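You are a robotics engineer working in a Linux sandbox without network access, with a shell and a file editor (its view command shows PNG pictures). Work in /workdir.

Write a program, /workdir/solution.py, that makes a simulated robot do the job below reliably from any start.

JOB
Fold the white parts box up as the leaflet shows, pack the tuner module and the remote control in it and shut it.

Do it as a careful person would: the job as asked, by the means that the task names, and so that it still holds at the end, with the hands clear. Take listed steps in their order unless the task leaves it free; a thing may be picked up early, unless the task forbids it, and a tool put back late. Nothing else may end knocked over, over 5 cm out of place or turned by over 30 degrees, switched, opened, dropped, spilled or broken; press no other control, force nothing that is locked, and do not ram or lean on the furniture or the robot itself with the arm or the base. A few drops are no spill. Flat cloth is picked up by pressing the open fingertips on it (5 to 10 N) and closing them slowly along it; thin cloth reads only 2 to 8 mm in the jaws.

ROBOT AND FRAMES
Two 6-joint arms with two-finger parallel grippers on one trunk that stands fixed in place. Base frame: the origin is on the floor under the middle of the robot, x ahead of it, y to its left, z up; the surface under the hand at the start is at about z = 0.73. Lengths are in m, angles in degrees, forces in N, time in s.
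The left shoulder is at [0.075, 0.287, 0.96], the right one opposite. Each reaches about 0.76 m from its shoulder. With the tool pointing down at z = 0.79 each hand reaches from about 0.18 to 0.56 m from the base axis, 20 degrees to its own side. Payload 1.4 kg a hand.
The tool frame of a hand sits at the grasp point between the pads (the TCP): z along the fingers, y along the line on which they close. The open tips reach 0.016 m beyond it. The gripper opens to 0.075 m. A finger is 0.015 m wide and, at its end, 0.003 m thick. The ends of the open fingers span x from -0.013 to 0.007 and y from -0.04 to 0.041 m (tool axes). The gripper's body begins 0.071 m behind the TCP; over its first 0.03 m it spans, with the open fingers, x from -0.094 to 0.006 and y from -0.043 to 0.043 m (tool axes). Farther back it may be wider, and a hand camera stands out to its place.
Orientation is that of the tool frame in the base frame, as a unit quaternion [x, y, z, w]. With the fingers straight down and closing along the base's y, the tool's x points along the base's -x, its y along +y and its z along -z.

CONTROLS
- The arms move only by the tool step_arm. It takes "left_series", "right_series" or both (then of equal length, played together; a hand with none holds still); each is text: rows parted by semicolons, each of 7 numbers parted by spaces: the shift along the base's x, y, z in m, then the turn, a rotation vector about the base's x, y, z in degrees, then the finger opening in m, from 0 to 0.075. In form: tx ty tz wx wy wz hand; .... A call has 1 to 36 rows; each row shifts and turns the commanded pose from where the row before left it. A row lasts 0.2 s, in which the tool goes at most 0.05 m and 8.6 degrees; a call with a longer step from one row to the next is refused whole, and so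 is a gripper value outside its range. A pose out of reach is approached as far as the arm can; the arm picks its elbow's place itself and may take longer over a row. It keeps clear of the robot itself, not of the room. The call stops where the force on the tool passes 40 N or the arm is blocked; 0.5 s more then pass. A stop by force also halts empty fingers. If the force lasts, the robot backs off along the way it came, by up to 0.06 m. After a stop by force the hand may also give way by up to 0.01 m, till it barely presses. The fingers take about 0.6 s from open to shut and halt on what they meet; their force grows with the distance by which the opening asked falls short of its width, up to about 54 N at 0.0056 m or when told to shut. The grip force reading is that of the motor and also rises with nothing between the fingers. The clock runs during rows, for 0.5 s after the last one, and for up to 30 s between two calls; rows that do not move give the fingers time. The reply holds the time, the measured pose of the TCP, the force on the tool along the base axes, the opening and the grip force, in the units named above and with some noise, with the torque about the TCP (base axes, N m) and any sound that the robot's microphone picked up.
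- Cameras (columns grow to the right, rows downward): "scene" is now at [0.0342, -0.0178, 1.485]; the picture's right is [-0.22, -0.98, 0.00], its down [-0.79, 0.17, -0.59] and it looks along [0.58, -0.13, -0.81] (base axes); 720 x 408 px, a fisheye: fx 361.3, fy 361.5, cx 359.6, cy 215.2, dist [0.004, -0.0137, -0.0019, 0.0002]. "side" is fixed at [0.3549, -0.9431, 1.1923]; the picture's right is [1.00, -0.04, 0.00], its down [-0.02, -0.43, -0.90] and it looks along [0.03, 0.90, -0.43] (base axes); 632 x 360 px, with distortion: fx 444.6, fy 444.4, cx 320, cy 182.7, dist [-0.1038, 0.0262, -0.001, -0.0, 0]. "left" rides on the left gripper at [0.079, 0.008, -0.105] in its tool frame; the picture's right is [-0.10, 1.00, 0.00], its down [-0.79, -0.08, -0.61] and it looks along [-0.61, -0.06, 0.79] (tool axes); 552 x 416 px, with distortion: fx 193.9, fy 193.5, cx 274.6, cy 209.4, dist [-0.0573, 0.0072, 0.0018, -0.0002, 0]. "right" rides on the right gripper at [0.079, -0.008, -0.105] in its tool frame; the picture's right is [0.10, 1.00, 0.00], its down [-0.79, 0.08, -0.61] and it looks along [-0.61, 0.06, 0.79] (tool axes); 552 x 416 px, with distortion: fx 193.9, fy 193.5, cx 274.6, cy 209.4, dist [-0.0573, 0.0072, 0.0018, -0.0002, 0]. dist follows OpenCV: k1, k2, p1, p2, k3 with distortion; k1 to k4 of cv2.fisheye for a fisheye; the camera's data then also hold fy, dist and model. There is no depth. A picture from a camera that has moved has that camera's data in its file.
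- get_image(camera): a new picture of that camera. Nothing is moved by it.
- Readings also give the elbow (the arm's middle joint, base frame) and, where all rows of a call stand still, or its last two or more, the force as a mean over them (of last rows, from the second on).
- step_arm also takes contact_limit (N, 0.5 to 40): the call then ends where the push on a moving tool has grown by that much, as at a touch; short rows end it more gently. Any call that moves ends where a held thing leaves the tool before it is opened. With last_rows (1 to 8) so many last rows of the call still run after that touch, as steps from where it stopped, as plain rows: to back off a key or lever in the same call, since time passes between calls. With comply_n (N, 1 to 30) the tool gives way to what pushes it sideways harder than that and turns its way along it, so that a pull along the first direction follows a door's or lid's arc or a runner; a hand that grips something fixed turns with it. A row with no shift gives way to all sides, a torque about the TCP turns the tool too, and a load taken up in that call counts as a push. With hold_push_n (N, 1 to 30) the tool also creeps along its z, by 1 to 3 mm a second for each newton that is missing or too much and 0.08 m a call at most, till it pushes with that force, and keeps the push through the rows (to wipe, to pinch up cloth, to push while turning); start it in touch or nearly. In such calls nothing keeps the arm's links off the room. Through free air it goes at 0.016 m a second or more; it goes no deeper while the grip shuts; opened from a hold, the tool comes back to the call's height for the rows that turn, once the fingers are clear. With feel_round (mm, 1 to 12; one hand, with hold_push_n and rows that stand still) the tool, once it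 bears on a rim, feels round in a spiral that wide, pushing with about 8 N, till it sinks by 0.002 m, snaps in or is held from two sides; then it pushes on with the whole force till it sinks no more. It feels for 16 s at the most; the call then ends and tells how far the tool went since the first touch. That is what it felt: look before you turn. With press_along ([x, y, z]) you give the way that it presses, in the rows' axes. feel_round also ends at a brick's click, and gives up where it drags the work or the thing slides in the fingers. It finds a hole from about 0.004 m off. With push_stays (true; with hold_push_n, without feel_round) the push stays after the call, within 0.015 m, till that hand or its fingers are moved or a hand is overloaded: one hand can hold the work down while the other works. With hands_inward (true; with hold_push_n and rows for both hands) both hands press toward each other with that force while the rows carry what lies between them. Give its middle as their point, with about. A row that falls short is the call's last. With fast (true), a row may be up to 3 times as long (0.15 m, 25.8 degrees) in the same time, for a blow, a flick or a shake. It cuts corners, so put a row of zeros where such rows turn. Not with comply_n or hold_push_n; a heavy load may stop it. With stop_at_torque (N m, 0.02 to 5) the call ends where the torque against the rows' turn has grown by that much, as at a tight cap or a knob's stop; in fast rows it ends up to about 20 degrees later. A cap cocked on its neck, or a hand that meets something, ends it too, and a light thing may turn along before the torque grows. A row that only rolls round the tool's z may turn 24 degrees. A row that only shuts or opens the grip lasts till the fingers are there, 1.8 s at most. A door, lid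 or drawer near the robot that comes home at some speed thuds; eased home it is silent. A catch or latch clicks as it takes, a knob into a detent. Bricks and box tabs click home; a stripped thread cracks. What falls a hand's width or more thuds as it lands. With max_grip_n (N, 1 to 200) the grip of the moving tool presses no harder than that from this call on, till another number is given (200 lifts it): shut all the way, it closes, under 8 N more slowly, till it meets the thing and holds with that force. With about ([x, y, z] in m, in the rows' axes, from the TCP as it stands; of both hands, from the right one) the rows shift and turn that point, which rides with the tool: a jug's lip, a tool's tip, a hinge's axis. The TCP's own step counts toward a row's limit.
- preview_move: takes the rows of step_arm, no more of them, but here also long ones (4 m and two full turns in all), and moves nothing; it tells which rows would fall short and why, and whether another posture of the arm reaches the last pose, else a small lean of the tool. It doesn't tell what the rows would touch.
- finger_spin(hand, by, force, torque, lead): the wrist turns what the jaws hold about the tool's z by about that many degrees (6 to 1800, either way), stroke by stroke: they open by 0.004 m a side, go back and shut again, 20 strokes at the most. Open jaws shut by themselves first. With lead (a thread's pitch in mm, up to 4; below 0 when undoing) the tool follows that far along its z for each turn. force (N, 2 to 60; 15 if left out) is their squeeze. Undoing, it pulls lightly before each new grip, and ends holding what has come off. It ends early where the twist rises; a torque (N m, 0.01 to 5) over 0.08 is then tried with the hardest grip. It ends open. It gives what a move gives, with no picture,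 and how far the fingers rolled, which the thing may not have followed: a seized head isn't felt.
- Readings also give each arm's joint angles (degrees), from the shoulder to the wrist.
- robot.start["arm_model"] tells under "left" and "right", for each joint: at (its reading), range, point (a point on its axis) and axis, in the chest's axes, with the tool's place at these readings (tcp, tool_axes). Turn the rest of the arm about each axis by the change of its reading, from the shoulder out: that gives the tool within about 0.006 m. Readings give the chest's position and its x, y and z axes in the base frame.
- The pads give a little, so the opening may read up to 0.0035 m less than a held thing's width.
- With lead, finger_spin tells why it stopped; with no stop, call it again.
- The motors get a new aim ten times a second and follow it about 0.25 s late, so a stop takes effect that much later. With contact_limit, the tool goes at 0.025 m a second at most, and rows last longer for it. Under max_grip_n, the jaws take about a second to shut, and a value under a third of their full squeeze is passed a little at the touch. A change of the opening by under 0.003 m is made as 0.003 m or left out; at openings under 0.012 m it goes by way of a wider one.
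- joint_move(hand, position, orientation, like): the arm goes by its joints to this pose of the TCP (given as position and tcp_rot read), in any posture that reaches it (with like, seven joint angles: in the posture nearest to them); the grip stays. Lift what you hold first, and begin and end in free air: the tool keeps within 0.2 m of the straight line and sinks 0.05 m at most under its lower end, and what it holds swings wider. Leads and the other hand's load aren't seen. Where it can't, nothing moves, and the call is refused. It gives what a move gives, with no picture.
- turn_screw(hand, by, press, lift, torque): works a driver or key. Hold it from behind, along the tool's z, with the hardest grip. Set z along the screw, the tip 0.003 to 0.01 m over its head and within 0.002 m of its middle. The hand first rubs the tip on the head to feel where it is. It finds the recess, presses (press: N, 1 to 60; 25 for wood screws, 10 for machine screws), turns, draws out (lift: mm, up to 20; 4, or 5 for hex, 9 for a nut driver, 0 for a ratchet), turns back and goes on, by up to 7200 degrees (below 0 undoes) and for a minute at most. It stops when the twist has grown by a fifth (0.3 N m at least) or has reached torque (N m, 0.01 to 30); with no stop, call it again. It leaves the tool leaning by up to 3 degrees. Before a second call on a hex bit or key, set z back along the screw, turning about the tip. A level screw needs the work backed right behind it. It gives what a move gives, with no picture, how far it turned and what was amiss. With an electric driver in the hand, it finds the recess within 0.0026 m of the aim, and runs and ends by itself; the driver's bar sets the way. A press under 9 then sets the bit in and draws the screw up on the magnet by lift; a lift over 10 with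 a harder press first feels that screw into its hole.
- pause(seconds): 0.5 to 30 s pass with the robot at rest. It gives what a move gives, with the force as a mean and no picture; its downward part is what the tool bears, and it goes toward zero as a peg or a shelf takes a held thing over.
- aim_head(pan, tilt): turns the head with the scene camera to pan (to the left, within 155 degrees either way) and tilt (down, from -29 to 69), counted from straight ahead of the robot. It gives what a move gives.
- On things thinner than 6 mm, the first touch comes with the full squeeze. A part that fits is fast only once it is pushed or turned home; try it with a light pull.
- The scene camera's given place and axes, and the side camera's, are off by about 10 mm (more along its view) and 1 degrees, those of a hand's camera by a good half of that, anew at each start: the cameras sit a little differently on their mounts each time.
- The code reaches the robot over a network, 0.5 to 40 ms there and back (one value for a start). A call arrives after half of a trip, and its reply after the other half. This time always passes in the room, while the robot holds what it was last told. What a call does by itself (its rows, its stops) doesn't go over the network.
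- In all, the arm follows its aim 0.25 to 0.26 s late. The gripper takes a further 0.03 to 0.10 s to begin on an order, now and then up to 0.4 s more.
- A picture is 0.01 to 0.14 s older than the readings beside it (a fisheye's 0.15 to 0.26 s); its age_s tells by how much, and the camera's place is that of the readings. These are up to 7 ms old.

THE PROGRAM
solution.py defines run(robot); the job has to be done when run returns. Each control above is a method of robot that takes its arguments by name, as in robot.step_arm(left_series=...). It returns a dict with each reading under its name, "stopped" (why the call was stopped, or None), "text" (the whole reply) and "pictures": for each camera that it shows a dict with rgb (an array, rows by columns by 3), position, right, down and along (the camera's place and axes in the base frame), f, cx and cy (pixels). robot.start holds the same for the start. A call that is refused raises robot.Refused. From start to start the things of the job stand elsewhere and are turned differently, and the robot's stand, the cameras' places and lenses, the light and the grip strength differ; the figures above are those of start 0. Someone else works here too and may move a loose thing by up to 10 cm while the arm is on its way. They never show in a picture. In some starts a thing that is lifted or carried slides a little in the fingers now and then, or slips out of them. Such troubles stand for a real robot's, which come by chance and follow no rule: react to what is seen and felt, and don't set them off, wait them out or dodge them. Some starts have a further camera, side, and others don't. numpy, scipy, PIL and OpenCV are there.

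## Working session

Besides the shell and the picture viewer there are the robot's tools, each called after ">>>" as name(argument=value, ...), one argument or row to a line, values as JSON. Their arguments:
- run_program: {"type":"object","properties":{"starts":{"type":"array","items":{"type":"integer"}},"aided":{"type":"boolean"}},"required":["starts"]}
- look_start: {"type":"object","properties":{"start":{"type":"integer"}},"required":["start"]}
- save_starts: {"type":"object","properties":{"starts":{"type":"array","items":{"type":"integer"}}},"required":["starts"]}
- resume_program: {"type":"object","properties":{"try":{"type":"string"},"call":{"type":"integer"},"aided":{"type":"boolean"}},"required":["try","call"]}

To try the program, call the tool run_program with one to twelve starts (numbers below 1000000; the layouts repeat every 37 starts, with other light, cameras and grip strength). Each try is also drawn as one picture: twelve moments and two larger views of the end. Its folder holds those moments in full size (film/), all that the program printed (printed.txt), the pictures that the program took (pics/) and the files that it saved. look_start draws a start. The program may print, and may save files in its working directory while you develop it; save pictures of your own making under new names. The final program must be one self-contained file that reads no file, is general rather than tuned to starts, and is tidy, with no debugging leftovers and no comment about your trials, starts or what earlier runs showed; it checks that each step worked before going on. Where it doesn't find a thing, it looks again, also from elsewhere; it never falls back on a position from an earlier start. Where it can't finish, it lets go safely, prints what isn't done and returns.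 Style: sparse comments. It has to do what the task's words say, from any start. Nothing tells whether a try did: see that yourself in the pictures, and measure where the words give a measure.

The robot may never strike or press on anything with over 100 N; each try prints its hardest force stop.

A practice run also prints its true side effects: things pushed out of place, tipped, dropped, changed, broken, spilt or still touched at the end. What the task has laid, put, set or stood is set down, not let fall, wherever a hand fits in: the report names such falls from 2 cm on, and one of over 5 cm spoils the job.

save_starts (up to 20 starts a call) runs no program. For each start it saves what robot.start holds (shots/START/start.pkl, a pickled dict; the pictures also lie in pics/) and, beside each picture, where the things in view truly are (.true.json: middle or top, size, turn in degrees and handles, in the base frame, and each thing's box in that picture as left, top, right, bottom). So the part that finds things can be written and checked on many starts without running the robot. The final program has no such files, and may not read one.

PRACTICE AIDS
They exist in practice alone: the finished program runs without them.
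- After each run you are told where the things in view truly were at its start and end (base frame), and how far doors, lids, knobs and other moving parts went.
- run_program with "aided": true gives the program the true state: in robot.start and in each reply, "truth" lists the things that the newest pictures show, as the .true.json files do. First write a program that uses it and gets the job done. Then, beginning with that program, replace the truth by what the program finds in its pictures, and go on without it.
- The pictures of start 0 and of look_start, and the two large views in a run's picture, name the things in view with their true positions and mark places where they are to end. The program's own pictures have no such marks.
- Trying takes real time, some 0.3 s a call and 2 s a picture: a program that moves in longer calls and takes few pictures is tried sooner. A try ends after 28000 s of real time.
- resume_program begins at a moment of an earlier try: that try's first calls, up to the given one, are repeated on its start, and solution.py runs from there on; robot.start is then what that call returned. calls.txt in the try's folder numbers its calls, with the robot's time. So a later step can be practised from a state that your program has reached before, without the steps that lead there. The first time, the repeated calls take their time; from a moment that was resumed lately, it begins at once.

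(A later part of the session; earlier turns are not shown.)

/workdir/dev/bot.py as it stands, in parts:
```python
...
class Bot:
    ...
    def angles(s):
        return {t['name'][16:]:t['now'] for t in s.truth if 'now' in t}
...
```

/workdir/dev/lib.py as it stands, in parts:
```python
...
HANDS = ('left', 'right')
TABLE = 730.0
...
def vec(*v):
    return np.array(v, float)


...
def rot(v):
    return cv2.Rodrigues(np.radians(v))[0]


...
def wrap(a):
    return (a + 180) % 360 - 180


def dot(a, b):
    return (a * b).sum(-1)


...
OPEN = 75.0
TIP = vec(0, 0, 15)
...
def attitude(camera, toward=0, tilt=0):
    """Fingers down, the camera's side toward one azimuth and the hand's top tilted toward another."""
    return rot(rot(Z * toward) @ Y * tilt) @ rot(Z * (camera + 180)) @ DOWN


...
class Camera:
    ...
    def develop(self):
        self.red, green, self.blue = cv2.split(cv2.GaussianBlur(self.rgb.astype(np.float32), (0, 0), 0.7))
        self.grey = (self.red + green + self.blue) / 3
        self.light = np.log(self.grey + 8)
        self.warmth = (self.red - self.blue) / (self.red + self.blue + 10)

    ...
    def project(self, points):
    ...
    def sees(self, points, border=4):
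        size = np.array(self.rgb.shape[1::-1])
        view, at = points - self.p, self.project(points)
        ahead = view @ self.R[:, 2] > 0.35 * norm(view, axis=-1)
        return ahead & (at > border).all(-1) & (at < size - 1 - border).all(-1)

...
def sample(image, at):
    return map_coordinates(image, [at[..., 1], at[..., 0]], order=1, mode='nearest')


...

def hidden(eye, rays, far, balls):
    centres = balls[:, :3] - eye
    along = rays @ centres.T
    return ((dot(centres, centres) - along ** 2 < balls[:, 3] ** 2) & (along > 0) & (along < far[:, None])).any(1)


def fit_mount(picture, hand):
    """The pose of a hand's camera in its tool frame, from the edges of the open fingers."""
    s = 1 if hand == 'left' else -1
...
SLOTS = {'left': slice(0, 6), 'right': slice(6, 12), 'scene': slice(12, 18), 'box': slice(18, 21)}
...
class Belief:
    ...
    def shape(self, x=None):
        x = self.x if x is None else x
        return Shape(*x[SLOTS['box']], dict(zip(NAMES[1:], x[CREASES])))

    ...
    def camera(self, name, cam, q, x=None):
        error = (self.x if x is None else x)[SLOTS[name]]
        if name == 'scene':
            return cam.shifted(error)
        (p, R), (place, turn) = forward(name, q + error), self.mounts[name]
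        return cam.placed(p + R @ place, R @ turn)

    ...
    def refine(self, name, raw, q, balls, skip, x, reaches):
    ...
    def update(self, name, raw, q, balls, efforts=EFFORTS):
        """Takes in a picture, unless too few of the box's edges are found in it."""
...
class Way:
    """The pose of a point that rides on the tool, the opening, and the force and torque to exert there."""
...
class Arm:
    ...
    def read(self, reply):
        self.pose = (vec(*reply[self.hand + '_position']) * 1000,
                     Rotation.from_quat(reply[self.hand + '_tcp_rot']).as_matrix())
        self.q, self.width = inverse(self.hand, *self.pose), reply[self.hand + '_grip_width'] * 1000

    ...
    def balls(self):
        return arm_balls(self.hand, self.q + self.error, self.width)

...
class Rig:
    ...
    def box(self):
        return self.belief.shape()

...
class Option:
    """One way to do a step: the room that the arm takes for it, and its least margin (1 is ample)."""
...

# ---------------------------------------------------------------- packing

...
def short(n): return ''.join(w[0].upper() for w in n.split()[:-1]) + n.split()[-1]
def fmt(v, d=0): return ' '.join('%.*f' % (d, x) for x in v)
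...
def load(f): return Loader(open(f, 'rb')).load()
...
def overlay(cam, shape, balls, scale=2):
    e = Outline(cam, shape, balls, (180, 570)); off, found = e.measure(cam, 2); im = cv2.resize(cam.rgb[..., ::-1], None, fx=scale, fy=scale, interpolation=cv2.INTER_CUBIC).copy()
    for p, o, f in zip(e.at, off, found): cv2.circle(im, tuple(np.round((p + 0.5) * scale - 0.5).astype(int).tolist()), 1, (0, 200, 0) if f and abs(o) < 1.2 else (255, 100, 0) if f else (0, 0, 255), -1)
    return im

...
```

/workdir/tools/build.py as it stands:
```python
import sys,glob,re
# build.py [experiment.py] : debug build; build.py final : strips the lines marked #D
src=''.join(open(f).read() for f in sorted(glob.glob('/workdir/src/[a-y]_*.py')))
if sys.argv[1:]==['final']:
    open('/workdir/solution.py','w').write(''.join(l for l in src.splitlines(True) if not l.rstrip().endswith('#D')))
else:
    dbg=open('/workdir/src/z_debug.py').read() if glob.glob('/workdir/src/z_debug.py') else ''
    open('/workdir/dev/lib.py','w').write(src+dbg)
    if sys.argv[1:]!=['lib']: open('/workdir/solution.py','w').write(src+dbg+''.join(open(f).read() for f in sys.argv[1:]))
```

View /workdir/view/m.png

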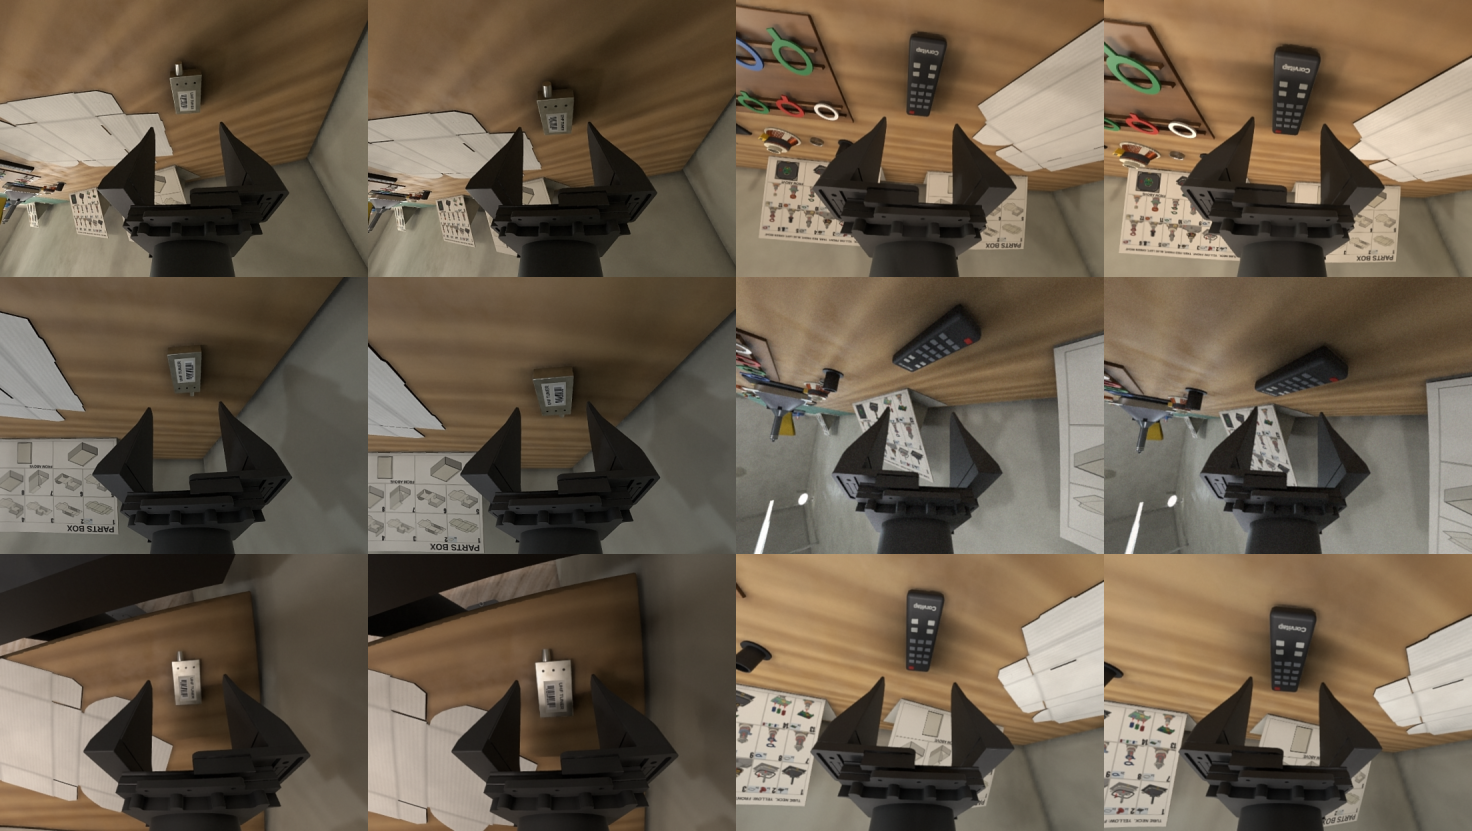

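```bash
cd /workdir; python - <<'E'
import re
p='src/c_see.py'; s=open(p).read()
s=s.replace('''def hidden(eye, rays, far, balls):
    centres = balls[:, :3] - eye
    along = rays @ centres.T
    return ((dot(centres, centres) - along ** 2 < balls[:, 3] ** 2) & (along > 0) & (along < far[:, None])).any(1)
''','''def hidden(eye, rays, far, balls):
    centres, found = balls[:, :3] - eye, np.zeros(len(rays), bool)
    grazing = np.sqrt(np.maximum(dot(centres, centres) - balls[:, 3] ** 2, 0))
    for i in range(0, len(rays), 4000):
        along = rays[i:i + 4000] @ centres.T
        found[i:i + 4000] = ((along > grazing) & (along < far[i:i + 4000, None])).any(1)
    return found
''')
open(p,'w').write(s)
E
cat > src/cb_table.py <<'E'


class TopView:
    """A picture laid out on a level square: how grey and how light each place is, beside the wood."""

    def __init__(self, cam, shape, balls, centre, span, step):
        line = np.arange(-span, span + 1, step)
        self.step, self.points = step, centre + np.stack(np.meshgrid(line, line, [0], indexing='ij'), -1)[:, :, 0]
        points, size = self.points.reshape(-1, 3), (len(line), len(line))
        far = norm(points - cam.p, axis=1)
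        rays, at = (points - cam.p) / far[:, None], cam.project(self.points)
        self.seen = (cam.sees(points) & ~hidden(cam.p, rays, far, balls)).reshape(size)
        hits = shape.hits(cam.p, rays)
        self.floor = self.seen & (np.isfinite(hits[0]) & (hits.argmin(0) == 0)).reshape(size)
        self.bare = self.seen & (self.distances(np.isfinite(hits.min(0)).reshape(size)) > 5)
        warmth, light = sample(cam.warmth, at), sample(cam.light, at)
        wood = self.bare & (warmth > np.percentile(warmth[self.seen], 80) - 0.08) if self.seen.any() else self.seen
        wood = wood if wood.any() else np.ones(size, bool)
        self.grey = np.clip((np.median(warmth[wood]) - warmth - 0.04) / 0.12, 0, 1)
        self.light = light - np.median(light[wood])

    def distances(self, mask):
        return cv2.distanceTransform(np.uint8(~mask), cv2.DIST_L2, 5).clip(0, 1000) * self.step

    def lookup(self, image, points):
        return sample(image, ((points - self.points[0, 0]) / self.step)[..., 1::-1])


class Thing:
    """Something to pack, and the Y of its place in the box. Its yaw is that of its long axis."""
    width = 42.0

    def __init__(self, name, length, dark, place):
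        self.name, self.length, self.dark, self.place = name, length, dark, place
        self.p, self.yaw = None, 0.0

    def corners(self, yaw):
        return np.array(list(itertools.product((-self.length / 2, self.length / 2), (-21, 21), [0]))) @ rot(Z * yaw).T

    def match(self, view, cam, likeness, yaws):
        """The best fit of the silhouette to a map of likeness: its score, place and yaw."""
        look = view.points.mean((0, 1)) - cam.p
        lean, half = look / -look[2] * 8, int(95 / view.step)
        found = []
        for yaw in yaws:
            corners = (np.r_[self.corners(yaw) + lean, self.corners(yaw) - lean][:, 1::-1] / view.step + half) * 16
            inside = np.zeros((2 * half + 1,) * 2, np.uint8)
            cv2.fillConvexPoly(inside, cv2.convexHull(np.int32(corners.round())), 1, cv2.LINE_8, 4)
            ring = (view.distances(inside > 0) <= 14) & (inside == 0)
            scores = cv2.filter2D(np.float32(likeness), -1, np.float32(inside / inside.sum() - ring / ring.sum()),
                                  borderType=cv2.BORDER_CONSTANT)[half:-half, half:-half]
            i, j = np.unravel_index(scores.argmax(), scores.shape)
            found.append((scores[i, j], view.points[i + half, j + half] * (1, 1, 0) + Z * TABLE, yaw))
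        return max(found, key=lambda f: f[0])

    def seek(self, cam, shape, balls, centre, span):
        """Looks for the thing on the table about this place, and keeps what it finds."""
        yaws = np.arange(0, 180, 7.5)
        for span, step in ((span, 4), (24, 1.5)):
            view = TopView(cam, shape, balls, centre + Z * 8, span + 96, step)
            dark = np.clip(-view.light / 0.3 - 0.6, 0, 1)
            self.score, centre, yaw = self.match(view, cam, view.bare * view.grey * (dark if self.dark else 1 - 0.6 * dark), yaws)
            yaws = yaw + np.arange(-12, 12.1, 1.5)
        if self.score > 0.5:
            self.p, self.yaw = centre, yaw
        return self.score > 0.5


class Table:
    """Its front edge, and how far each place is from tall things and from any clutter."""

    def __init__(self, cam, shape, balls, things):
        view = self.view = TopView(cam, shape, balls, vec(450, 0, TABLE), 750, 5)
        xs, ys = view.points[:, 0, 0], view.points[0, :, 1]
        strip = abs(ys) < 380
        light = np.array([np.median(row[bare]) if bare.sum() > 20 else 0 for row, bare in zip(view.light[:, strip], view.bare[:, strip])])
        drops = (light[:-3] < light[3:] - 0.2) & (light[:-3] < -0.25) & (xs[3:] < shape.origin[0] - 40)
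        self.edge = max(xs[:-3][drops], default=180) + 5
        strange = view.bare & (view.grey > 0.5) & (view.points[..., 0] > self.edge + 15)
        for thing in things:
            strange &= norm(view.points - thing.p, axis=-1) > thing.length / 2 + 25
        strange = np.uint8(strange & (view.distances(view.seen & ~view.bare) > 10))
        tall = cv2.morphologyEx(strange, cv2.MORPH_OPEN, np.ones((11, 11))) > 0
        self.tall, self.clutter = view.distances(tall), view.distances(cv2.morphologyEx(strange, cv2.MORPH_OPEN, np.ones((2, 2))) > 0)
        self.foot = min(view.points[tall & (abs(ys) < 250) & (xs > shape.origin[0])[:, None], 0], default=800)

    def room(self, balls):
        """How far balls are from the tall things, which lean back."""
        return self.view.lookup(self.tall, balls[:, :3] - np.outer(balls[:, 2] - TABLE, X * 0.35)) - balls[:, 3]

    def free(self, points):
        return self.view.lookup(self.clutter, points)
E
sed -i '/^class Thing:/,/^WIDTH = 42.0/d' src/h_pack.py; sed -i 's/^# ---------------------------------------------------------------- packing$/&\n\nWIDTH = 42.0/' src/h_pack.py; head -12 src/h_pack.py
sed -i 's/src\/\[a-y\]_\*.py/src\/[a-y]*_*.py/' tools/build.py; python tools/build.py lib
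cat > /tmp/s.py <<'E'
import sys; sys.path.insert(0,'/workdir/dev')
from lib import *
import glob,time
ims=[]
for d in sorted(glob.glob('runs/060_*')):
    P=load(sorted(glob.glob(d+'/p_*scene.pkl'))[0]); cam=P['cam']; cam.develop(); B=P['belief']; t=time.time()
    ok=B.update('scene',cam,None,P['balls'],efforts=((((165,180,15),(24,12,6),(8,3,2)),(8,5,3,2)),))
    e=B.x[18:21]-P['pose']; e[2]=wrap(e[2]); t1=time.time()-t
    c=B.camera('scene',cam,None); things=[Thing('tuner module',70,False,-19),Thing('remote control',120,True,32)]; out=[]
    for th in things:
        f=th.seek(c,B.shape(),P['balls'],vec(450,0,TABLE),620); T=P['things'][th.name]
        out.append('%s %.2f'%(f,th.score)+(' %s %.0f'%(fmt(th.p[:2]-vec(*T['centre'][:2])*1000),wrap(2*(th.yaw-T['yaw']-90))/2) if f else ''))
    t2=time.time()-t
    tb=Table(c,B.shape(),P['balls'],[t_ for t_ in things if t_.p is not None])
    print(d[14:],ok,'%.2f'%B.share,fmt(e,1),'|',' | '.join(out),'| edge %.0f foot %.0f'%(tb.edge,tb.foot),'%.1f %.1f %.1fs'%(t1,t2,time.time()-t))
    v=tb.view; at=c.project(v.points).astype(np.float32); im=cv2.remap(np.ascontiguousarray(cam.rgb[...,::-1]),at[...,0],at[...,1],cv2.INTER_LINEAR)
    im[tb.clutter==0]=(255,0,255); im[tb.tall==0]=(0,0,255); im[abs(v.points[...,0]-tb.edge)<3]=(0,255,0); im[~v.seen]//=3
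    ims.append(cv2.resize(im[80:250][::-1,::-1],None,fx=1.5,fy=1.5))
cv2.imwrite('view/m.png',np.vstack([np.hstack(ims[i:i+3]) for i in range(0,12,3)]))
E
python /tmp/s.py
```

```text
# ---------------------------------------------------------------- packing

WIDTH = 42.0



def grasping(spot, camera, tilt, opening):
    return Way(spot + Z * 6, attitude(camera, camera, tilt), TIP, opening)


37 True 0.87 -4.8 2.8 0.7 | True 0.77 4 -0 -4 | False 0.06 | edge 250 foot 705 2.5 3.5 3.6s
41 True 0.87 -5.7 -2.8 0.2 | True 0.75 -8 2 10 | False 0.30 | edge 245 foot 670 2.3 3.3 3.5s
47 True 0.87 1.7 10.6 0.1 | True 0.82 -2 11 -3 | True 0.59 -440 717 77 | edge 205 foot 660 2.3 3.3 3.4s
49 True 0.81 7.3 5.2 0.7 | True 0.76 2 12 -0 | True 0.57 -172 715 37 | edge 200 foot 635 2.2 3.1 3.3s
50 True 0.85 -16.1 -4.6 0.4 | True 0.75 -13 -8 2 | False 0.00 | edge 335 foot 735 2.3 3.3 3.4s
55 True 0.82 0.4 -7.6 -0.7 | True 0.72 12 -6 2 | False 0.04 | edge 350 foot 720 2.2 3.2 3.3s
60 True 0.82 -1.9 4.8 0.4 | True 0.79 -8 8 -0 | True 0.68 -298 822 -44 | edge 190 foot 595 2.2 3.2 3.3s
63 True 0.87 1.7 7.2 0.1 | True 0.80 4 10 0 | False 0.29 | edge 255 foot 695 2.2 3.2 3.4s
64 True 0.90 -11.6 -0.9 -0.3 | True 0.80 -3 -2 -4 | True 0.62 -301 818 -20 | edge 190 foot 595 2.3 3.4 3.6s
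68 True 0.89 5.6 4.0 -0.6 | True 0.81 8 6 2 | False 0.21 | edge 205 foot 670 2.2 3.3 3.4s
71 True 0.85 -3.6 0.6 -0.4 | True 0.77 6 2 -4 | True 0.70 -205 772 78 | edge 190 foot 560 2.2 3.2 3.3s
73 True 0.80 4.7 -10.1 0.1 | True 0.76 2 -10 2 | True 0.56 -315 664 76 | edge 200 foot 600 2.4 3.5 3.7s
```

View /workdir/view/m.png

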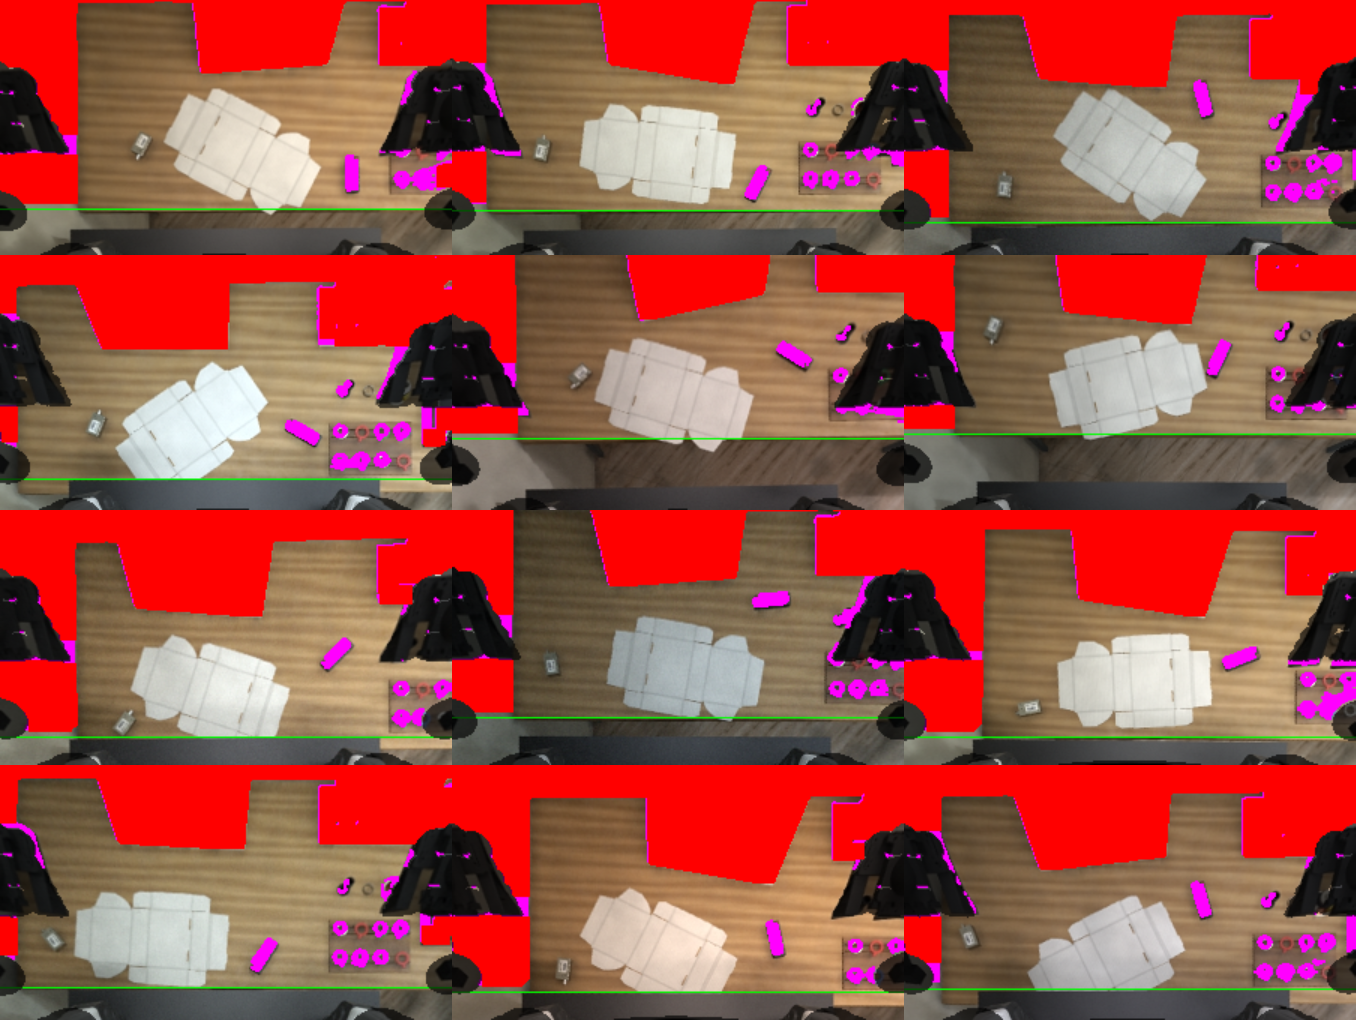

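```bash
cd /workdir; python - <<'E'
p='src/cb_table.py'; s=open(p).read()
a=s.index('    def match('); b=s.index('class Table:')
s=s[:a]+'''    def match(self, view, cam, like, unlike, yaws):
        """The best fit of the silhouette: its score, place and yaw."""
        look = view.points.mean((0, 1)) - cam.p
        lean, half = look / -look[2] * 8, int(95 / view.step)
        found = []
        for yaw in yaws:
            corners = (np.r_[self.corners(yaw) + lean, self.corners(yaw) - lean][:, 1::-1] / view.step + half) * 16
            inside = np.zeros((2 * half + 1,) * 2, np.uint8)
            cv2.fillConvexPoly(inside, cv2.convexHull(np.int32(corners.round())), 1, cv2.LINE_8, 4)
            ring = (view.distances(inside > 0) <= 14) & (inside == 0)
            good, bad = (cv2.filter2D(np.float32(image), -1, np.float32(mask / mask.sum()))[half:-half, half:-half]
                         for image, mask in ((like, inside), (unlike, ring)))
            i, j = np.unravel_index((good - bad).argmax(), good.shape)
            found.append((good[i, j] - bad[i, j], view.points[i + half, j + half] * (1, 1, 0) + Z * TABLE, yaw))
        return max(found, key=lambda f: f[0])

    def seek(self, cam, shape, balls, edge, centre, span):
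        """Looks for the thing on the table about this place, and keeps what it finds."""
        yaws = np.arange(0, 180, 7.5)
        for span, step in ((span, 4), (24, 1.5)):
            view = TopView(cam, shape, balls, centre + Z * 8, span + 96, step)
            dark, plain = np.clip(-view.light / 0.3 - 0.6, 0, 1), view.bare & (view.points[..., 0] > edge - 10)
            like = plain * view.grey * (dark if self.dark else 1 - 0.6 * dark)
            self.score, centre, yaw = self.match(view, cam, like, np.where(plain, view.grey, 0.4), yaws)
            yaws = yaw + np.arange(-12, 12.1, 1.5)
        if self.score > 0.5:
            self.p, self.yaw = centre, yaw
        return self.score > 0.5


'''+s[b:]
s=s.replace("def __init__(self, cam, shape, balls, things):","def __init__(self, cam, shape, balls):")
s=s.replace('''        for thing in things:
            strange &= norm(view.points - thing.p, axis=-1) > thing.length / 2 + 25
''','')
s=s.replace('''        self.tall, self.clutter = view.distances(tall), view.distances(cv2.morphologyEx(strange, cv2.MORPH_OPEN, np.ones((2, 2))) > 0)
''','''        self.tall, self.small = view.distances(tall), cv2.morphologyEx(strange, cv2.MORPH_OPEN, np.ones((2, 2))) > 0
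        self.clutter = view.distances(self.small)
''')
s=s.replace('''    def room(self''','''    def forget(self, thing):
        self.small &= norm(self.view.points - thing.p, axis=-1) > thing.length / 2 + 25
        self.clutter = self.view.distances(self.small)

    def room(self''')
open(p,'w').write(s)
E
python tools/build.py lib
cat > /tmp/s.py <<'E'
import sys; sys.path.insert(0,'/workdir/dev')
from lib import *
import glob,time
def rep(th,f,P):
    T=P['things'][th.name]; e=(th.p-vec(*T['centre'])*1000)@rot(Z*(T['yaw']+90)) if f else 0
    return '%s %.2f'%('' if f else 'NO',th.score)+(' %s %.0f'%(fmt(e[:2]),wrap(2*(th.yaw-T['yaw']-90))/2) if f else '')
for d in sorted(glob.glob('runs/060_*')):
    P=load(sorted(glob.glob(d+'/p_*scene.pkl'))[0]); cam=P['cam']; cam.develop(); B=P['belief']; t=time.time()
    ok=B.update('scene',cam,None,P['balls'],efforts=((((165,180,15),(24,12,6),(8,3,2)),(8,5,3,2)),))
    c=B.camera('scene',cam,None); things=[Thing('tuner module',70,False,-19),Thing('remote control',120,True,32)]; out=[]
    tb=Table(c,B.shape(),P['balls'])
    for th in things:
        out.append(rep(th,th.seek(c,B.shape(),P['balls'],tb.edge,vec(450,0,TABLE),620),P))
    out.append('')
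    for th,fs in zip(things,(('019_left','021_left'),('025_right','027_right'))):
        for n in fs:
            P=load(d+'/p_%s.pkl'%n); cam=P['cam']; cam.develop(); B=P['belief']; h=P['name']
            out.append(rep(th,th.seek(B.camera(h,cam,P['q'][h]),B.shape(),P['balls'],tb.edge,th.p,120),P))
    print(d[14:],' | '.join(out),'%.1fs'%(time.time()-t))
E
python /tmp/s.py
```

```text
Traceback (most recent call last):
  File "/tmp/s.py", line 18, in <module>
    out.append(rep(th,th.seek(B.camera(h,cam,P['q'][h]),B.shape(),P['balls'],tb.edge,th.p,120),P))
                      ~~~~~~~^^^^^^^^^^^^^^^^^^^^^^^^^^^^^^^^^^^^^^^^^^^^^^^^^^^^^^^^^^^^^^^^^
  File "/workdir/dev/lib.py", line 630, in seek
    view = TopView(cam, shape, balls, centre + Z * 8, span + 96, step)
                                      ~~~~~~~^~~~~~~
TypeError: unsupported operand type(s) for +: 'NoneType' and 'float'
```

```bash
cd /workdir; cat > /tmp/s2.py <<'E'
import sys; sys.path.insert(0,'/workdir/dev')
from lib import *
import glob
ims=[]
for s in (37,50,63):
    P=load(sorted(glob.glob(f'runs/060_start{s}/p_*scene.pkl'))[0]); cam=P['cam']; cam.develop(); B=P['belief']; B.x[18:21]=P['pose']
    v=TopView(cam,B.shape(),P['balls'],vec(*P['things']['remote control']['centre'])*1000,120,1.5)
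    at=cam.project(v.points).astype(np.float32); im=cv2.remap(np.ascontiguousarray(cam.rgb[...,::-1]),at[...,0],at[...,1],cv2.INTER_LINEAR)
    g=lambda a: cv2.cvtColor(np.uint8(np.clip(a,0,1)*255),cv2.COLOR_GRAY2BGR)
    ims.append(np.hstack([im,g(v.grey),g(np.clip(-v.light/0.3-0.6,0,1)),g(v.bare*1.)]))
    th=Thing('r',120,True,0); th.seek(cam,B.shape(),P['balls'],250,v.points[80,80]*(1,1,0)+Z*TABLE,100); print(th.score)
    view=TopView(cam,B.shape(),P['balls'],vec(450,0,738),716,4); dark, plain = np.clip(-view.light / 0.3 - 0.6, 0, 1), view.bare & (view.points[..., 0] > 240)
    print(th.match(view,cam,plain*view.grey*dark,np.where(plain,view.grey,0.4),np.arange(0,180,7.5)))
cv2.imwrite('view/m.png',np.vstack(ims))
E
python /tmp/s2.py
```

```text
0.33475208
(np.float32(0.048665874), array([ 366., -428.,  730.]), np.float64(7.5))
0.36979887
(np.float32(0.27692252), array([294., 300., 730.]), np.float64(90.0))
0.45299363
(np.float32(0.29433405), array([ 606., -572.,  730.]), np.float64(135.0))
```

View /workdir/view/m.png

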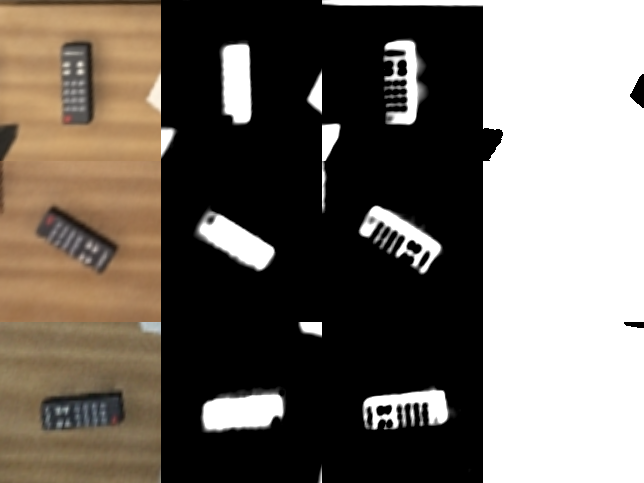

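```bash
cd /workdir; python - <<'E'
p='src/cb_table.py'; s=open(p).read()
s=s.replace('''            dark, plain = np.clip(-view.light / 0.3 - 0.6, 0, 1), view.bare & (view.points[..., 0] > edge - 10)
            like = plain * view.grey * (dark if self.dark else 1 - 0.6 * dark)
''','''            plain = view.bare & (view.points[..., 0] > edge - 10)
            dark = np.clip((view.mean_light(plain * (1 - view.grey), 35) - view.mean_light(plain * view.grey, 14)) / 0.3, 0, 1)
            like = plain * view.grey * (1 - 0.35 * abs(dark - self.dark))
''')
s=s.replace('''    def lookup(self''','''    def mean_light(self, weight, radius):
        light, weight = (cv2.GaussianBlur(np.float32(image), (0, 0), radius / self.step) for image in (self.light * weight, weight))
        return light / (weight + 1e-3)

    def lookup(self''')
open(p,'w').write(s)
E
python tools/build.py lib; python /tmp/s.py
```

```text
37  0.77 3 1 -4 |  0.62 -2 -0 -1 |  |  0.83 12 1 1 |  0.82 12 1 1 |  0.85 -0 1 0 |  0.83 -0 1 0 4.8s
41  0.76 9 1 5 |  0.70 -2 -5 -0 |  |  0.88 2 1 0 |  0.85 3 2 0 |  0.84 1 4 1 |  0.82 3 4 2 4.9s
47  0.83 2 -11 2 |  0.71 5 13 -1 |  |  0.88 -7 0 0 |  0.87 -13 1 0 |  0.78 -8 16 0 |  0.69 -14 16 2 4.9s
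49  0.77 2 -12 -0 |  0.69 10 -8 1 |  |  0.87 -7 -1 -0 |  0.85 -11 -1 -0 |  0.85 4 4 1 |  0.84 2 4 1 5.0s
50  0.75 -4 -15 2 |  0.64 8 -4 3 |  |  0.82 6 -5 2 |  0.77 2 -7 2 |  0.83 -6 3 -2 |  0.78 -5 -5 -4 4.7s
55  0.72 14 -2 2 |  0.73 -9 6 0 |  |  0.82 25 6 -2 |  0.77 34 9 -0 |  0.84 -11 -4 0 |  0.82 -12 -5 0 4.7s
60  0.78 12 -2 -0 |  0.72 -2 -7 2 |  |  0.90 8 7 -0 |  0.88 8 7 -0 |  0.86 -6 -5 1 |  0.85 -11 -6 -0 4.9s
63  0.81 -5 -9 0 |  0.73 9 -0 0 |  |  0.86 -17 -3 0 |  0.83 -22 -2 3 |  0.72 4 1 3 |  0.67 14 10 3 4.6s
64  0.80 2 -3 -4 |  0.72 -2 -13 2 |  |  0.88 -0 -1 0 |  0.87 -5 -2 0 |  0.85 3 2 -1 |  0.78 4 2 0 4.9s
68  0.81 -7 1 2 |  0.71 -4 -7 0 |  |  0.89 -8 -0 0 |  0.86 -13 0 2 |  0.84 1 -4 -2 |  0.84 1 -4 0 4.7s
71  0.78 6 2 -4 |  0.63 -3 2 0 |  |  0.85 10 -3 1 |  0.84 13 -2 -0 |  0.85 -4 1 0 |  0.84 -1 0 2 4.7s
73  0.76 2 9 2 |  0.74 4 -12 -1 |  |  0.89 -3 1 0 |  0.87 -6 1 2 |  0.84 -4 10 0 |  0.81 -6 11 0 4.3s
```

```bash
cd /workdir; cat > /tmp/g.py <<'E'
import sys; sys.path.insert(0,'/workdir/dev')
from lib import *
rig = Rig.__new__(Rig); a, d = load('/workdir/runs/055_start7/st/422.pkl'); vars(rig).update(a)
for hand in HANDS: rig.belief.x[SLOTS[hand]]=0
rig.belief.table=(150,1200)
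def gr(spot,camera,tilt,lean=0): return Way(spot+Z*2.5,rot(rot(Z*camera)@X*lean)@attitude(camera,camera,tilt),TIP+(6*np.sign(tilt),0,0),OPEN)
for L in (70,120):
  for leans in ((0,),(0,-8,8)):
    row=[]
    for yaw in (0,30,45,60,75,90):
        def ok(r):
            p=vec(60+r,300,TABLE)
            return max(Option(rig,'left',0,[gr(p+Z*z+rot(Z*(yaw+take))@X*off,yaw+take+tw,tilt,le) for z in (0,35)],[]).margin for take in (0,180) for tilt in (20,35,45) for tw in (0,-20,20,-35,35) for off in (0,L/2-20) for le in leans)>0.1
        r=520
        while ok(r+10): r+=10
        row.append(r)
    print(L,leans,row)
for tilt in (35,45,55,60,70):
  for cam in (0,30,60,90,-60,-90):
    r=500
    while Option(rig,'left',0,[Way(vec(60+r+10,300,TABLE+z),attitude(180+cam,180,tilt),TIP,0.) for z in (4,40)],[]).margin>0.1: r+=10
    print((tilt,cam,r),end=' ')
  print()
E
python /tmp/g.py
```

```text
70 (0,) [680, 680, 680, 660, 640, 600]
70 (0, -8, 8) [690, 690, 680, 680, 660, 630]
120 (0,) [710, 700, 690, 670, 640, 600]
120 (0, -8, 8) [710, 710, 700, 690, 660, 630]
(35, 0, 630) (35, 30, 640) (35, 60, 650) (35, 90, 670) (35, -60, 650) (35, -90, 670) 
(45, 0, 670) (45, 30, 680) (45, 60, 690) (45, 90, 700) (45, -60, 690) (45, -90, 700) 
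(55, 0, 500) (55, 30, 500) (55, 60, 720) (55, 90, 730) (55, -60, 720) (55, -90, 730) 
(60, 0, 500) (60, 30, 500) (60, 60, 730) (60, 90, 730) (60, -60, 730) (60, -90, 730) 
(70, 0, 500) (70, 30, 500) (70, 60, 500) (70, 90, 500) (70, -60, 500) (70, -90, 500) 
```

```bash
cd /workdir; ls runs/059_start7/*.pkl runs/055_start7/p_*.pkl runs/053_start7/p_*.pkl | tr '\n' ' '; cat > /tmp/o.py <<'E'
import sys; sys.path.insert(0,'/workdir/dev')
from lib import *
ims=[]
for f in sys.argv[1:]:
    P=load('runs/'+f+'.pkl'); cam=P['cam']; cam.develop(); B=P['belief']; h=P['name']; q=P['q'].get(h)
    x0=B.x.copy(); P0=B.P.copy(); ok=B.update(h,cam,q,P['balls'])
    x=B.x
    if not ok: B.x,B.P=x0,P0; x=B.refine(h,cam,q,P['balls'],(),x0.copy(),(8,5,3,2))[1]
    S=B.shape(x); print(f,ok,'%.2f'%B.share,fmt(x[18:21]-P['pose'],1),{short(n):'%.0f/%.0f'%(S.angles[n],v) for n,v in P['angles'].items() if abs(S.angles[n]-v)>3})
    im=overlay(B.camera(h,cam,q,x),S,P['balls'],1.4); ims.append(cv2.copyMakeBorder(im,0,max(0,583-im.shape[0]),0,0,0)[:583,:773] if h!='scene' else cv2.copyMakeBorder(im,0,12,0,0,0)[:583,120:893])
if len(ims)%2: ims.append(ims[0]*0)
cv2.imwrite('view/m.png',np.vstack([np.hstack(ims[i:i+2]) for i in range(0,len(ims),2)]))
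E
python /tmp/o.py 059_start7/p_425_left 059_start7/p_429_right 059_start7/p_437_scene 059_start7/p_450_scene
```

```text
runs/053_start7/p_356_left.pkl runs/053_start7/p_360_right.pkl runs/053_start7/p_365_right.pkl runs/053_start7/p_372_left.pkl runs/053_start7/p_376_right.pkl runs/053_start7/p_381_right.pkl runs/053_start7/p_388_left.pkl runs/053_start7/p_392_right.pkl runs/053_start7/p_399_right.pkl runs/053_start7/p_404_left.pkl runs/053_start7/p_408_right.pkl runs/053_start7/p_414_right.pkl runs/053_start7/p_424_left.pkl runs/053_start7/p_435_right.pkl runs/053_start7/p_440_left.pkl runs/053_start7/p_444_right.pkl runs/053_start7/p_449_scene.pkl runs/053_start7/p_452_scene.pkl runs/053_start7/p_455_scene.pkl runs/053_start7/p_456_left.pkl runs/055_start7/p_310_right.pkl runs/055_start7/p_313_right.pkl runs/055_start7/p_319_right.pkl runs/055_start7/p_322_right.pkl runs/055_start7/p_328_right.pkl runs/055_start7/p_331_right.pkl runs/055_start7/p_337_right.pkl runs/055_start7/p_341_left.pkl runs/055_start7/p_345_right.pkl runs/055_start7/p_350_right.pkl runs/055_start7/p_357_left.pkl runs/055_start7/p_361_right.pkl runs/055_start7/p_366_right.pkl runs/055_start7/p_373_left.pkl runs/055_start7/p_377_right.pkl runs/055_start7/p_384_right.pkl runs/055_start7/p_389_left.pkl runs/055_start7/p_393_right.pkl runs/055_start7/p_399_right.pkl runs/055_start7/p_409_left.pkl runs/055_start7/p_420_right.pkl runs/055_start7/p_425_left.pkl runs/055_start7/p_429_right.pkl runs/055_start7/p_434_left.pkl runs/055_start7/p_441_scene.pkl runs/055_start7/p_451_scene.pkl runs/059_start7/p_425_left.pkl runs/059_start7/p_429_right.pkl runs/059_start7/p_437_scene.pkl runs/059_start7/p_450_scene.pkl 059_start7/p_425_left False 0.44 -2.6 -2.7 -0.1 {'RBear': '102/99'}
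059_start7/p_429_right False 0.29 -2.2 -0.9 -0.5 {}
059_start7/p_437_scene False 0.30 0.1 -0.0 0.0 {'lid': '21/58', 'back': '44/91', 'flap': '42/110'}
059_start7/p_450_scene False 0.29 0.1 0.1 -0.1 {'RBear': '99/93', 'lid': '89/95', 'back': '44/88', 'flap': '90/84', 'LBear': '98/92'}
```

View /workdir/view/m.png

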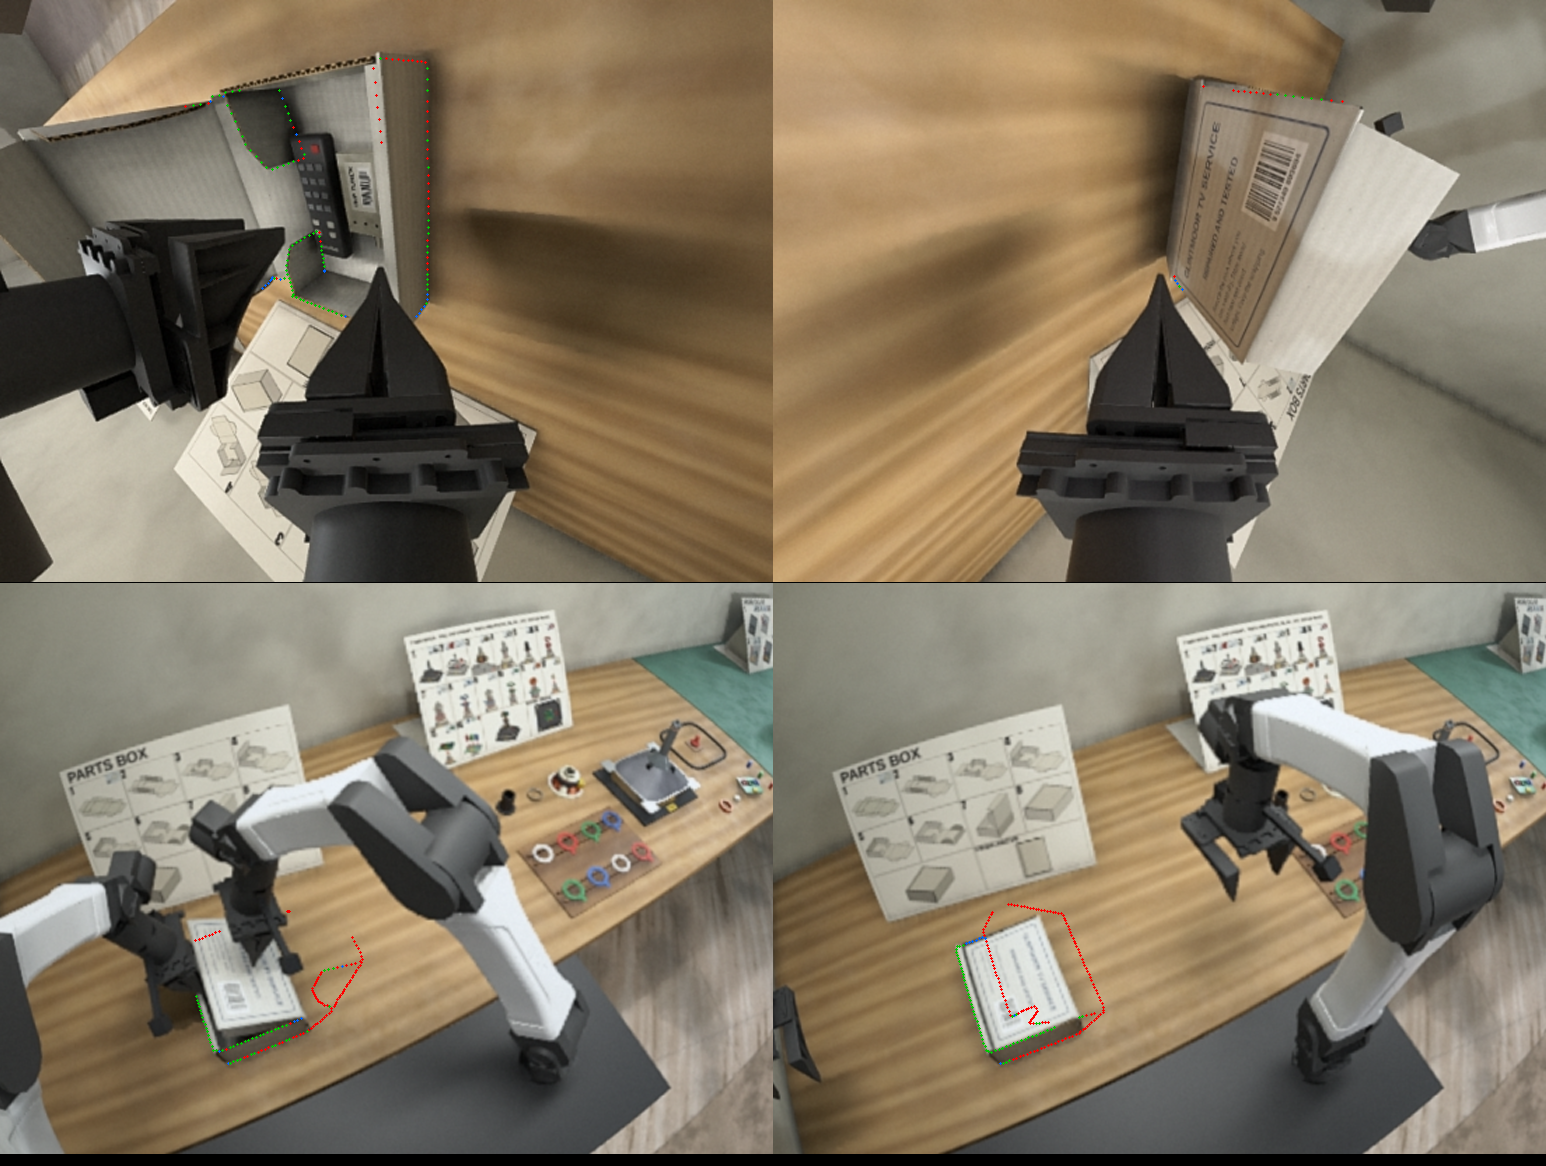

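```bash
cd /workdir; ls runs/*/p_*.pkl | awk -F/ '{print $2}' | uniq -c | awk '{printf "%s:%s ",$2,$1}'; cat > /tmp/reg.py <<'E'
import sys; sys.path.insert(0,'/workdir/dev')
from lib import *
import glob,time
from multiprocessing import Pool
def one(f):
    try: P=load(f)
    except Exception as e: return None
    if 'belief' not in P or P['name']=='scene' or P['pose'] is None: return None
    cam=P['cam']; cam.develop(); B=P['belief']; h=P['name']; q=P['q'].get(h)
    ok=B.update(h,cam,q,P['balls']); S=B.shape(); e=B.x[18:21]-P['pose']; e[2]=wrap(e[2]); A=P['angles']
    err={short(n):S.angles[n]-v for n,v in A.items() if n not in('top','inner')}; err['roll']=S.angles['top']+S.angles['inner']-A.get('top',0)-A.get('inner',0)
    return f,ok,B.share,e,err
if __name__=='__main__':
    fs=[f for g in sys.argv[2:] for f in sorted(glob.glob('runs/%s/p_*.pkl'%g))]
    with Pool(2) as p: R=[r for r in p.map(one,fs,4) if r]
    pickle.dump(R,open('/tmp/reg_%s.pkl'%sys.argv[1],'wb'))
    sh=np.array([r[2] for r in R]); worst=np.array([max(map(abs,r[4].values())) for r in R])
    print(len(R),'fail',sum(not r[1] for r in R),'share pct',np.percentile(sh,[1,5,25,50,90]).round(2).tolist(),'pos rms',np.sqrt(np.mean([r[3]**2 for r in R],0)).round(2).tolist(),'worst angle pct',np.percentile(worst,[50,75,90,97]),'n>6',(worst>6).sum())
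    for r,w in zip(R,worst):
        if not r[1] or w>7 or r[2]<0.5: print(r[0][5:],r[1],'%.2f'%r[2],fmt(r[3],1),{k:round(v) for k,v in r[4].items() if abs(v)>4})
E
export OMP_NUM_THREADS=1; time python /tmp/reg.py old '032*' '039*' '046*' '055*' '059*' | head -50
```

```text
004_start3:23 005_start21:17 006_start21:10 007_start21:10 008_start21:8 009_start31:4 010_start2:6 014_start2:5 015_start2:3 016_start2:1 017_start2:1 018_start2:1 021_start0:7 022_start0:8 023_start0:16 024_start7:18 025_start7:11 026_start7:6 028_start7:20 029_start7:15 030_start7:90 031_start7:33 032_start17:35 032_start26:35 032_start27:64 032_start7:64 033_start7:4 034_start7:31 035_start7:3 039_start7:38 040_start7:3 041_start7:4 042_start7:4 043_start7:2 044_start7:3 045_start7:3 046_start7:50 047_start7:6 048_start7:7 049_start7:8 050_start7:9 051_start7:3 052_start7:3 053_start7:20 054_start7:2 055_start7:26 056_start7:4 057_start7:3 058_start7:3 059_start7:4 060_start37:13 060_start41:13 060_start47:13 060_start49:13 060_start50:13 060_start55:13 060_start60:13 060_start63:13 060_start64:13 060_start68:13 060_start71:13 060_start73:13 271 fail 13 share pct [0.2, 0.45, 0.7, 0.76, 0.83] pos rms [5.93, 3.14, 0.76] worst angle pct [ 1.7  2.9  4.  14.3] n>6 25
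032_start17/p_046_right.pkl True 0.52 -3.0 1.3 -1.6 {'Rside': 16}
032_start17/p_084_right.pkl False 0.27 29.8 -14.1 -1.5 {'Lside': 30}
032_start17/p_094_right.pkl False 0.25 34.0 -10.1 -1.2 {'Lside': 32}
032_start17/p_104_right.pkl False 0.29 29.5 -8.9 -0.5 {'Lside': 25}
032_start17/p_114_right.pkl False 0.24 30.3 -7.7 -0.3 {'Lside': 19}
032_start17/p_124_right.pkl False 0.24 42.5 12.2 -0.1 {'Lside': 9}
032_start17/p_127_right.pkl False 0.43 0.0 -0.3 -0.4 {'Lside': 7}
032_start17/p_134_right.pkl False 0.19 48.5 26.3 -5.9 {'Rside': -8, 'RBear': -5, 'Lside': 13}
032_start17/p_146_left.pkl False 0.14 -8.4 2.1 -2.0 {'LBear': 4, 'Lside': 11}
032_start17/p_156_right.pkl False 0.40 6.7 -3.3 1.9 {'LBear': 8}
032_start26/p_043_right.pkl True 0.60 -22.8 -7.2 0.0 {'Rside': 15}
032_start26/p_104_left.pkl True 0.47 1.8 -5.5 1.6 {}
032_start26/p_140_left.pkl True 0.45 1.8 -5.7 1.1 {}
032_start27/p_051_right.pkl True 0.62 7.9 0.7 0.1 {'RBear': 10, 'RFear': 10}
032_start27/p_117_right.pkl True 0.69 1.2 0.6 0.1 {'LFear': 17}
032_start27/p_123_right.pkl True 0.76 0.1 0.3 -0.2 {'LFear': 14}
032_start27/p_129_right.pkl True 0.67 -0.0 0.4 -0.2 {'LFear': 80}
032_start27/p_135_right.pkl True 0.75 -1.1 0.4 -0.2 {'LFear': 14}
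032_start7/p_042_right.pkl True 0.71 1.3 -0.1 0.1 {'RFear': 11, 'RBear': 11}
032_start7/p_102_right.pkl True 0.63 7.5 -1.6 -0.2 {'LFear': 8, 'LBear': 8}
039_start7/p_123_left.pkl True 0.61 -2.3 6.9 -0.4 {'RFear': 8}
046_start7/p_359_right.pkl True 0.46 -1.5 -1.4 0.4 {}
046_start7/p_367_right.pkl True 0.70 -1.5 -1.0 0.9 {'LBear': 8}
046_start7/p_371_left.pkl False 0.21 -1.5 -1.1 0.8 {'LBear': 8}
046_start7/p_373_left.pkl False 0.06 -1.5 -1.1 0.8 {'LBear': 8}
046_start7/p_378_left.pkl True 0.68 -1.5 -0.7 0.8 {'LBear': 8}
055_start7/p_384_right.pkl True 0.65 -3.2 -3.3 0.6 {'lid': -4, 'back': 8}
055_start7/p_425_left.pkl True 0.45 -2.1 -3.0 -0.1 {}
059_start7/p_425_left.pkl False 0.44 -1.8 -3.5 -0.1 {}
059_start7/p_429_right.pkl False 0.29 -0.6 -0.9 -0.1 {}
real	0m24.439s
user	0m45.792s
sys	0m0.867s
```

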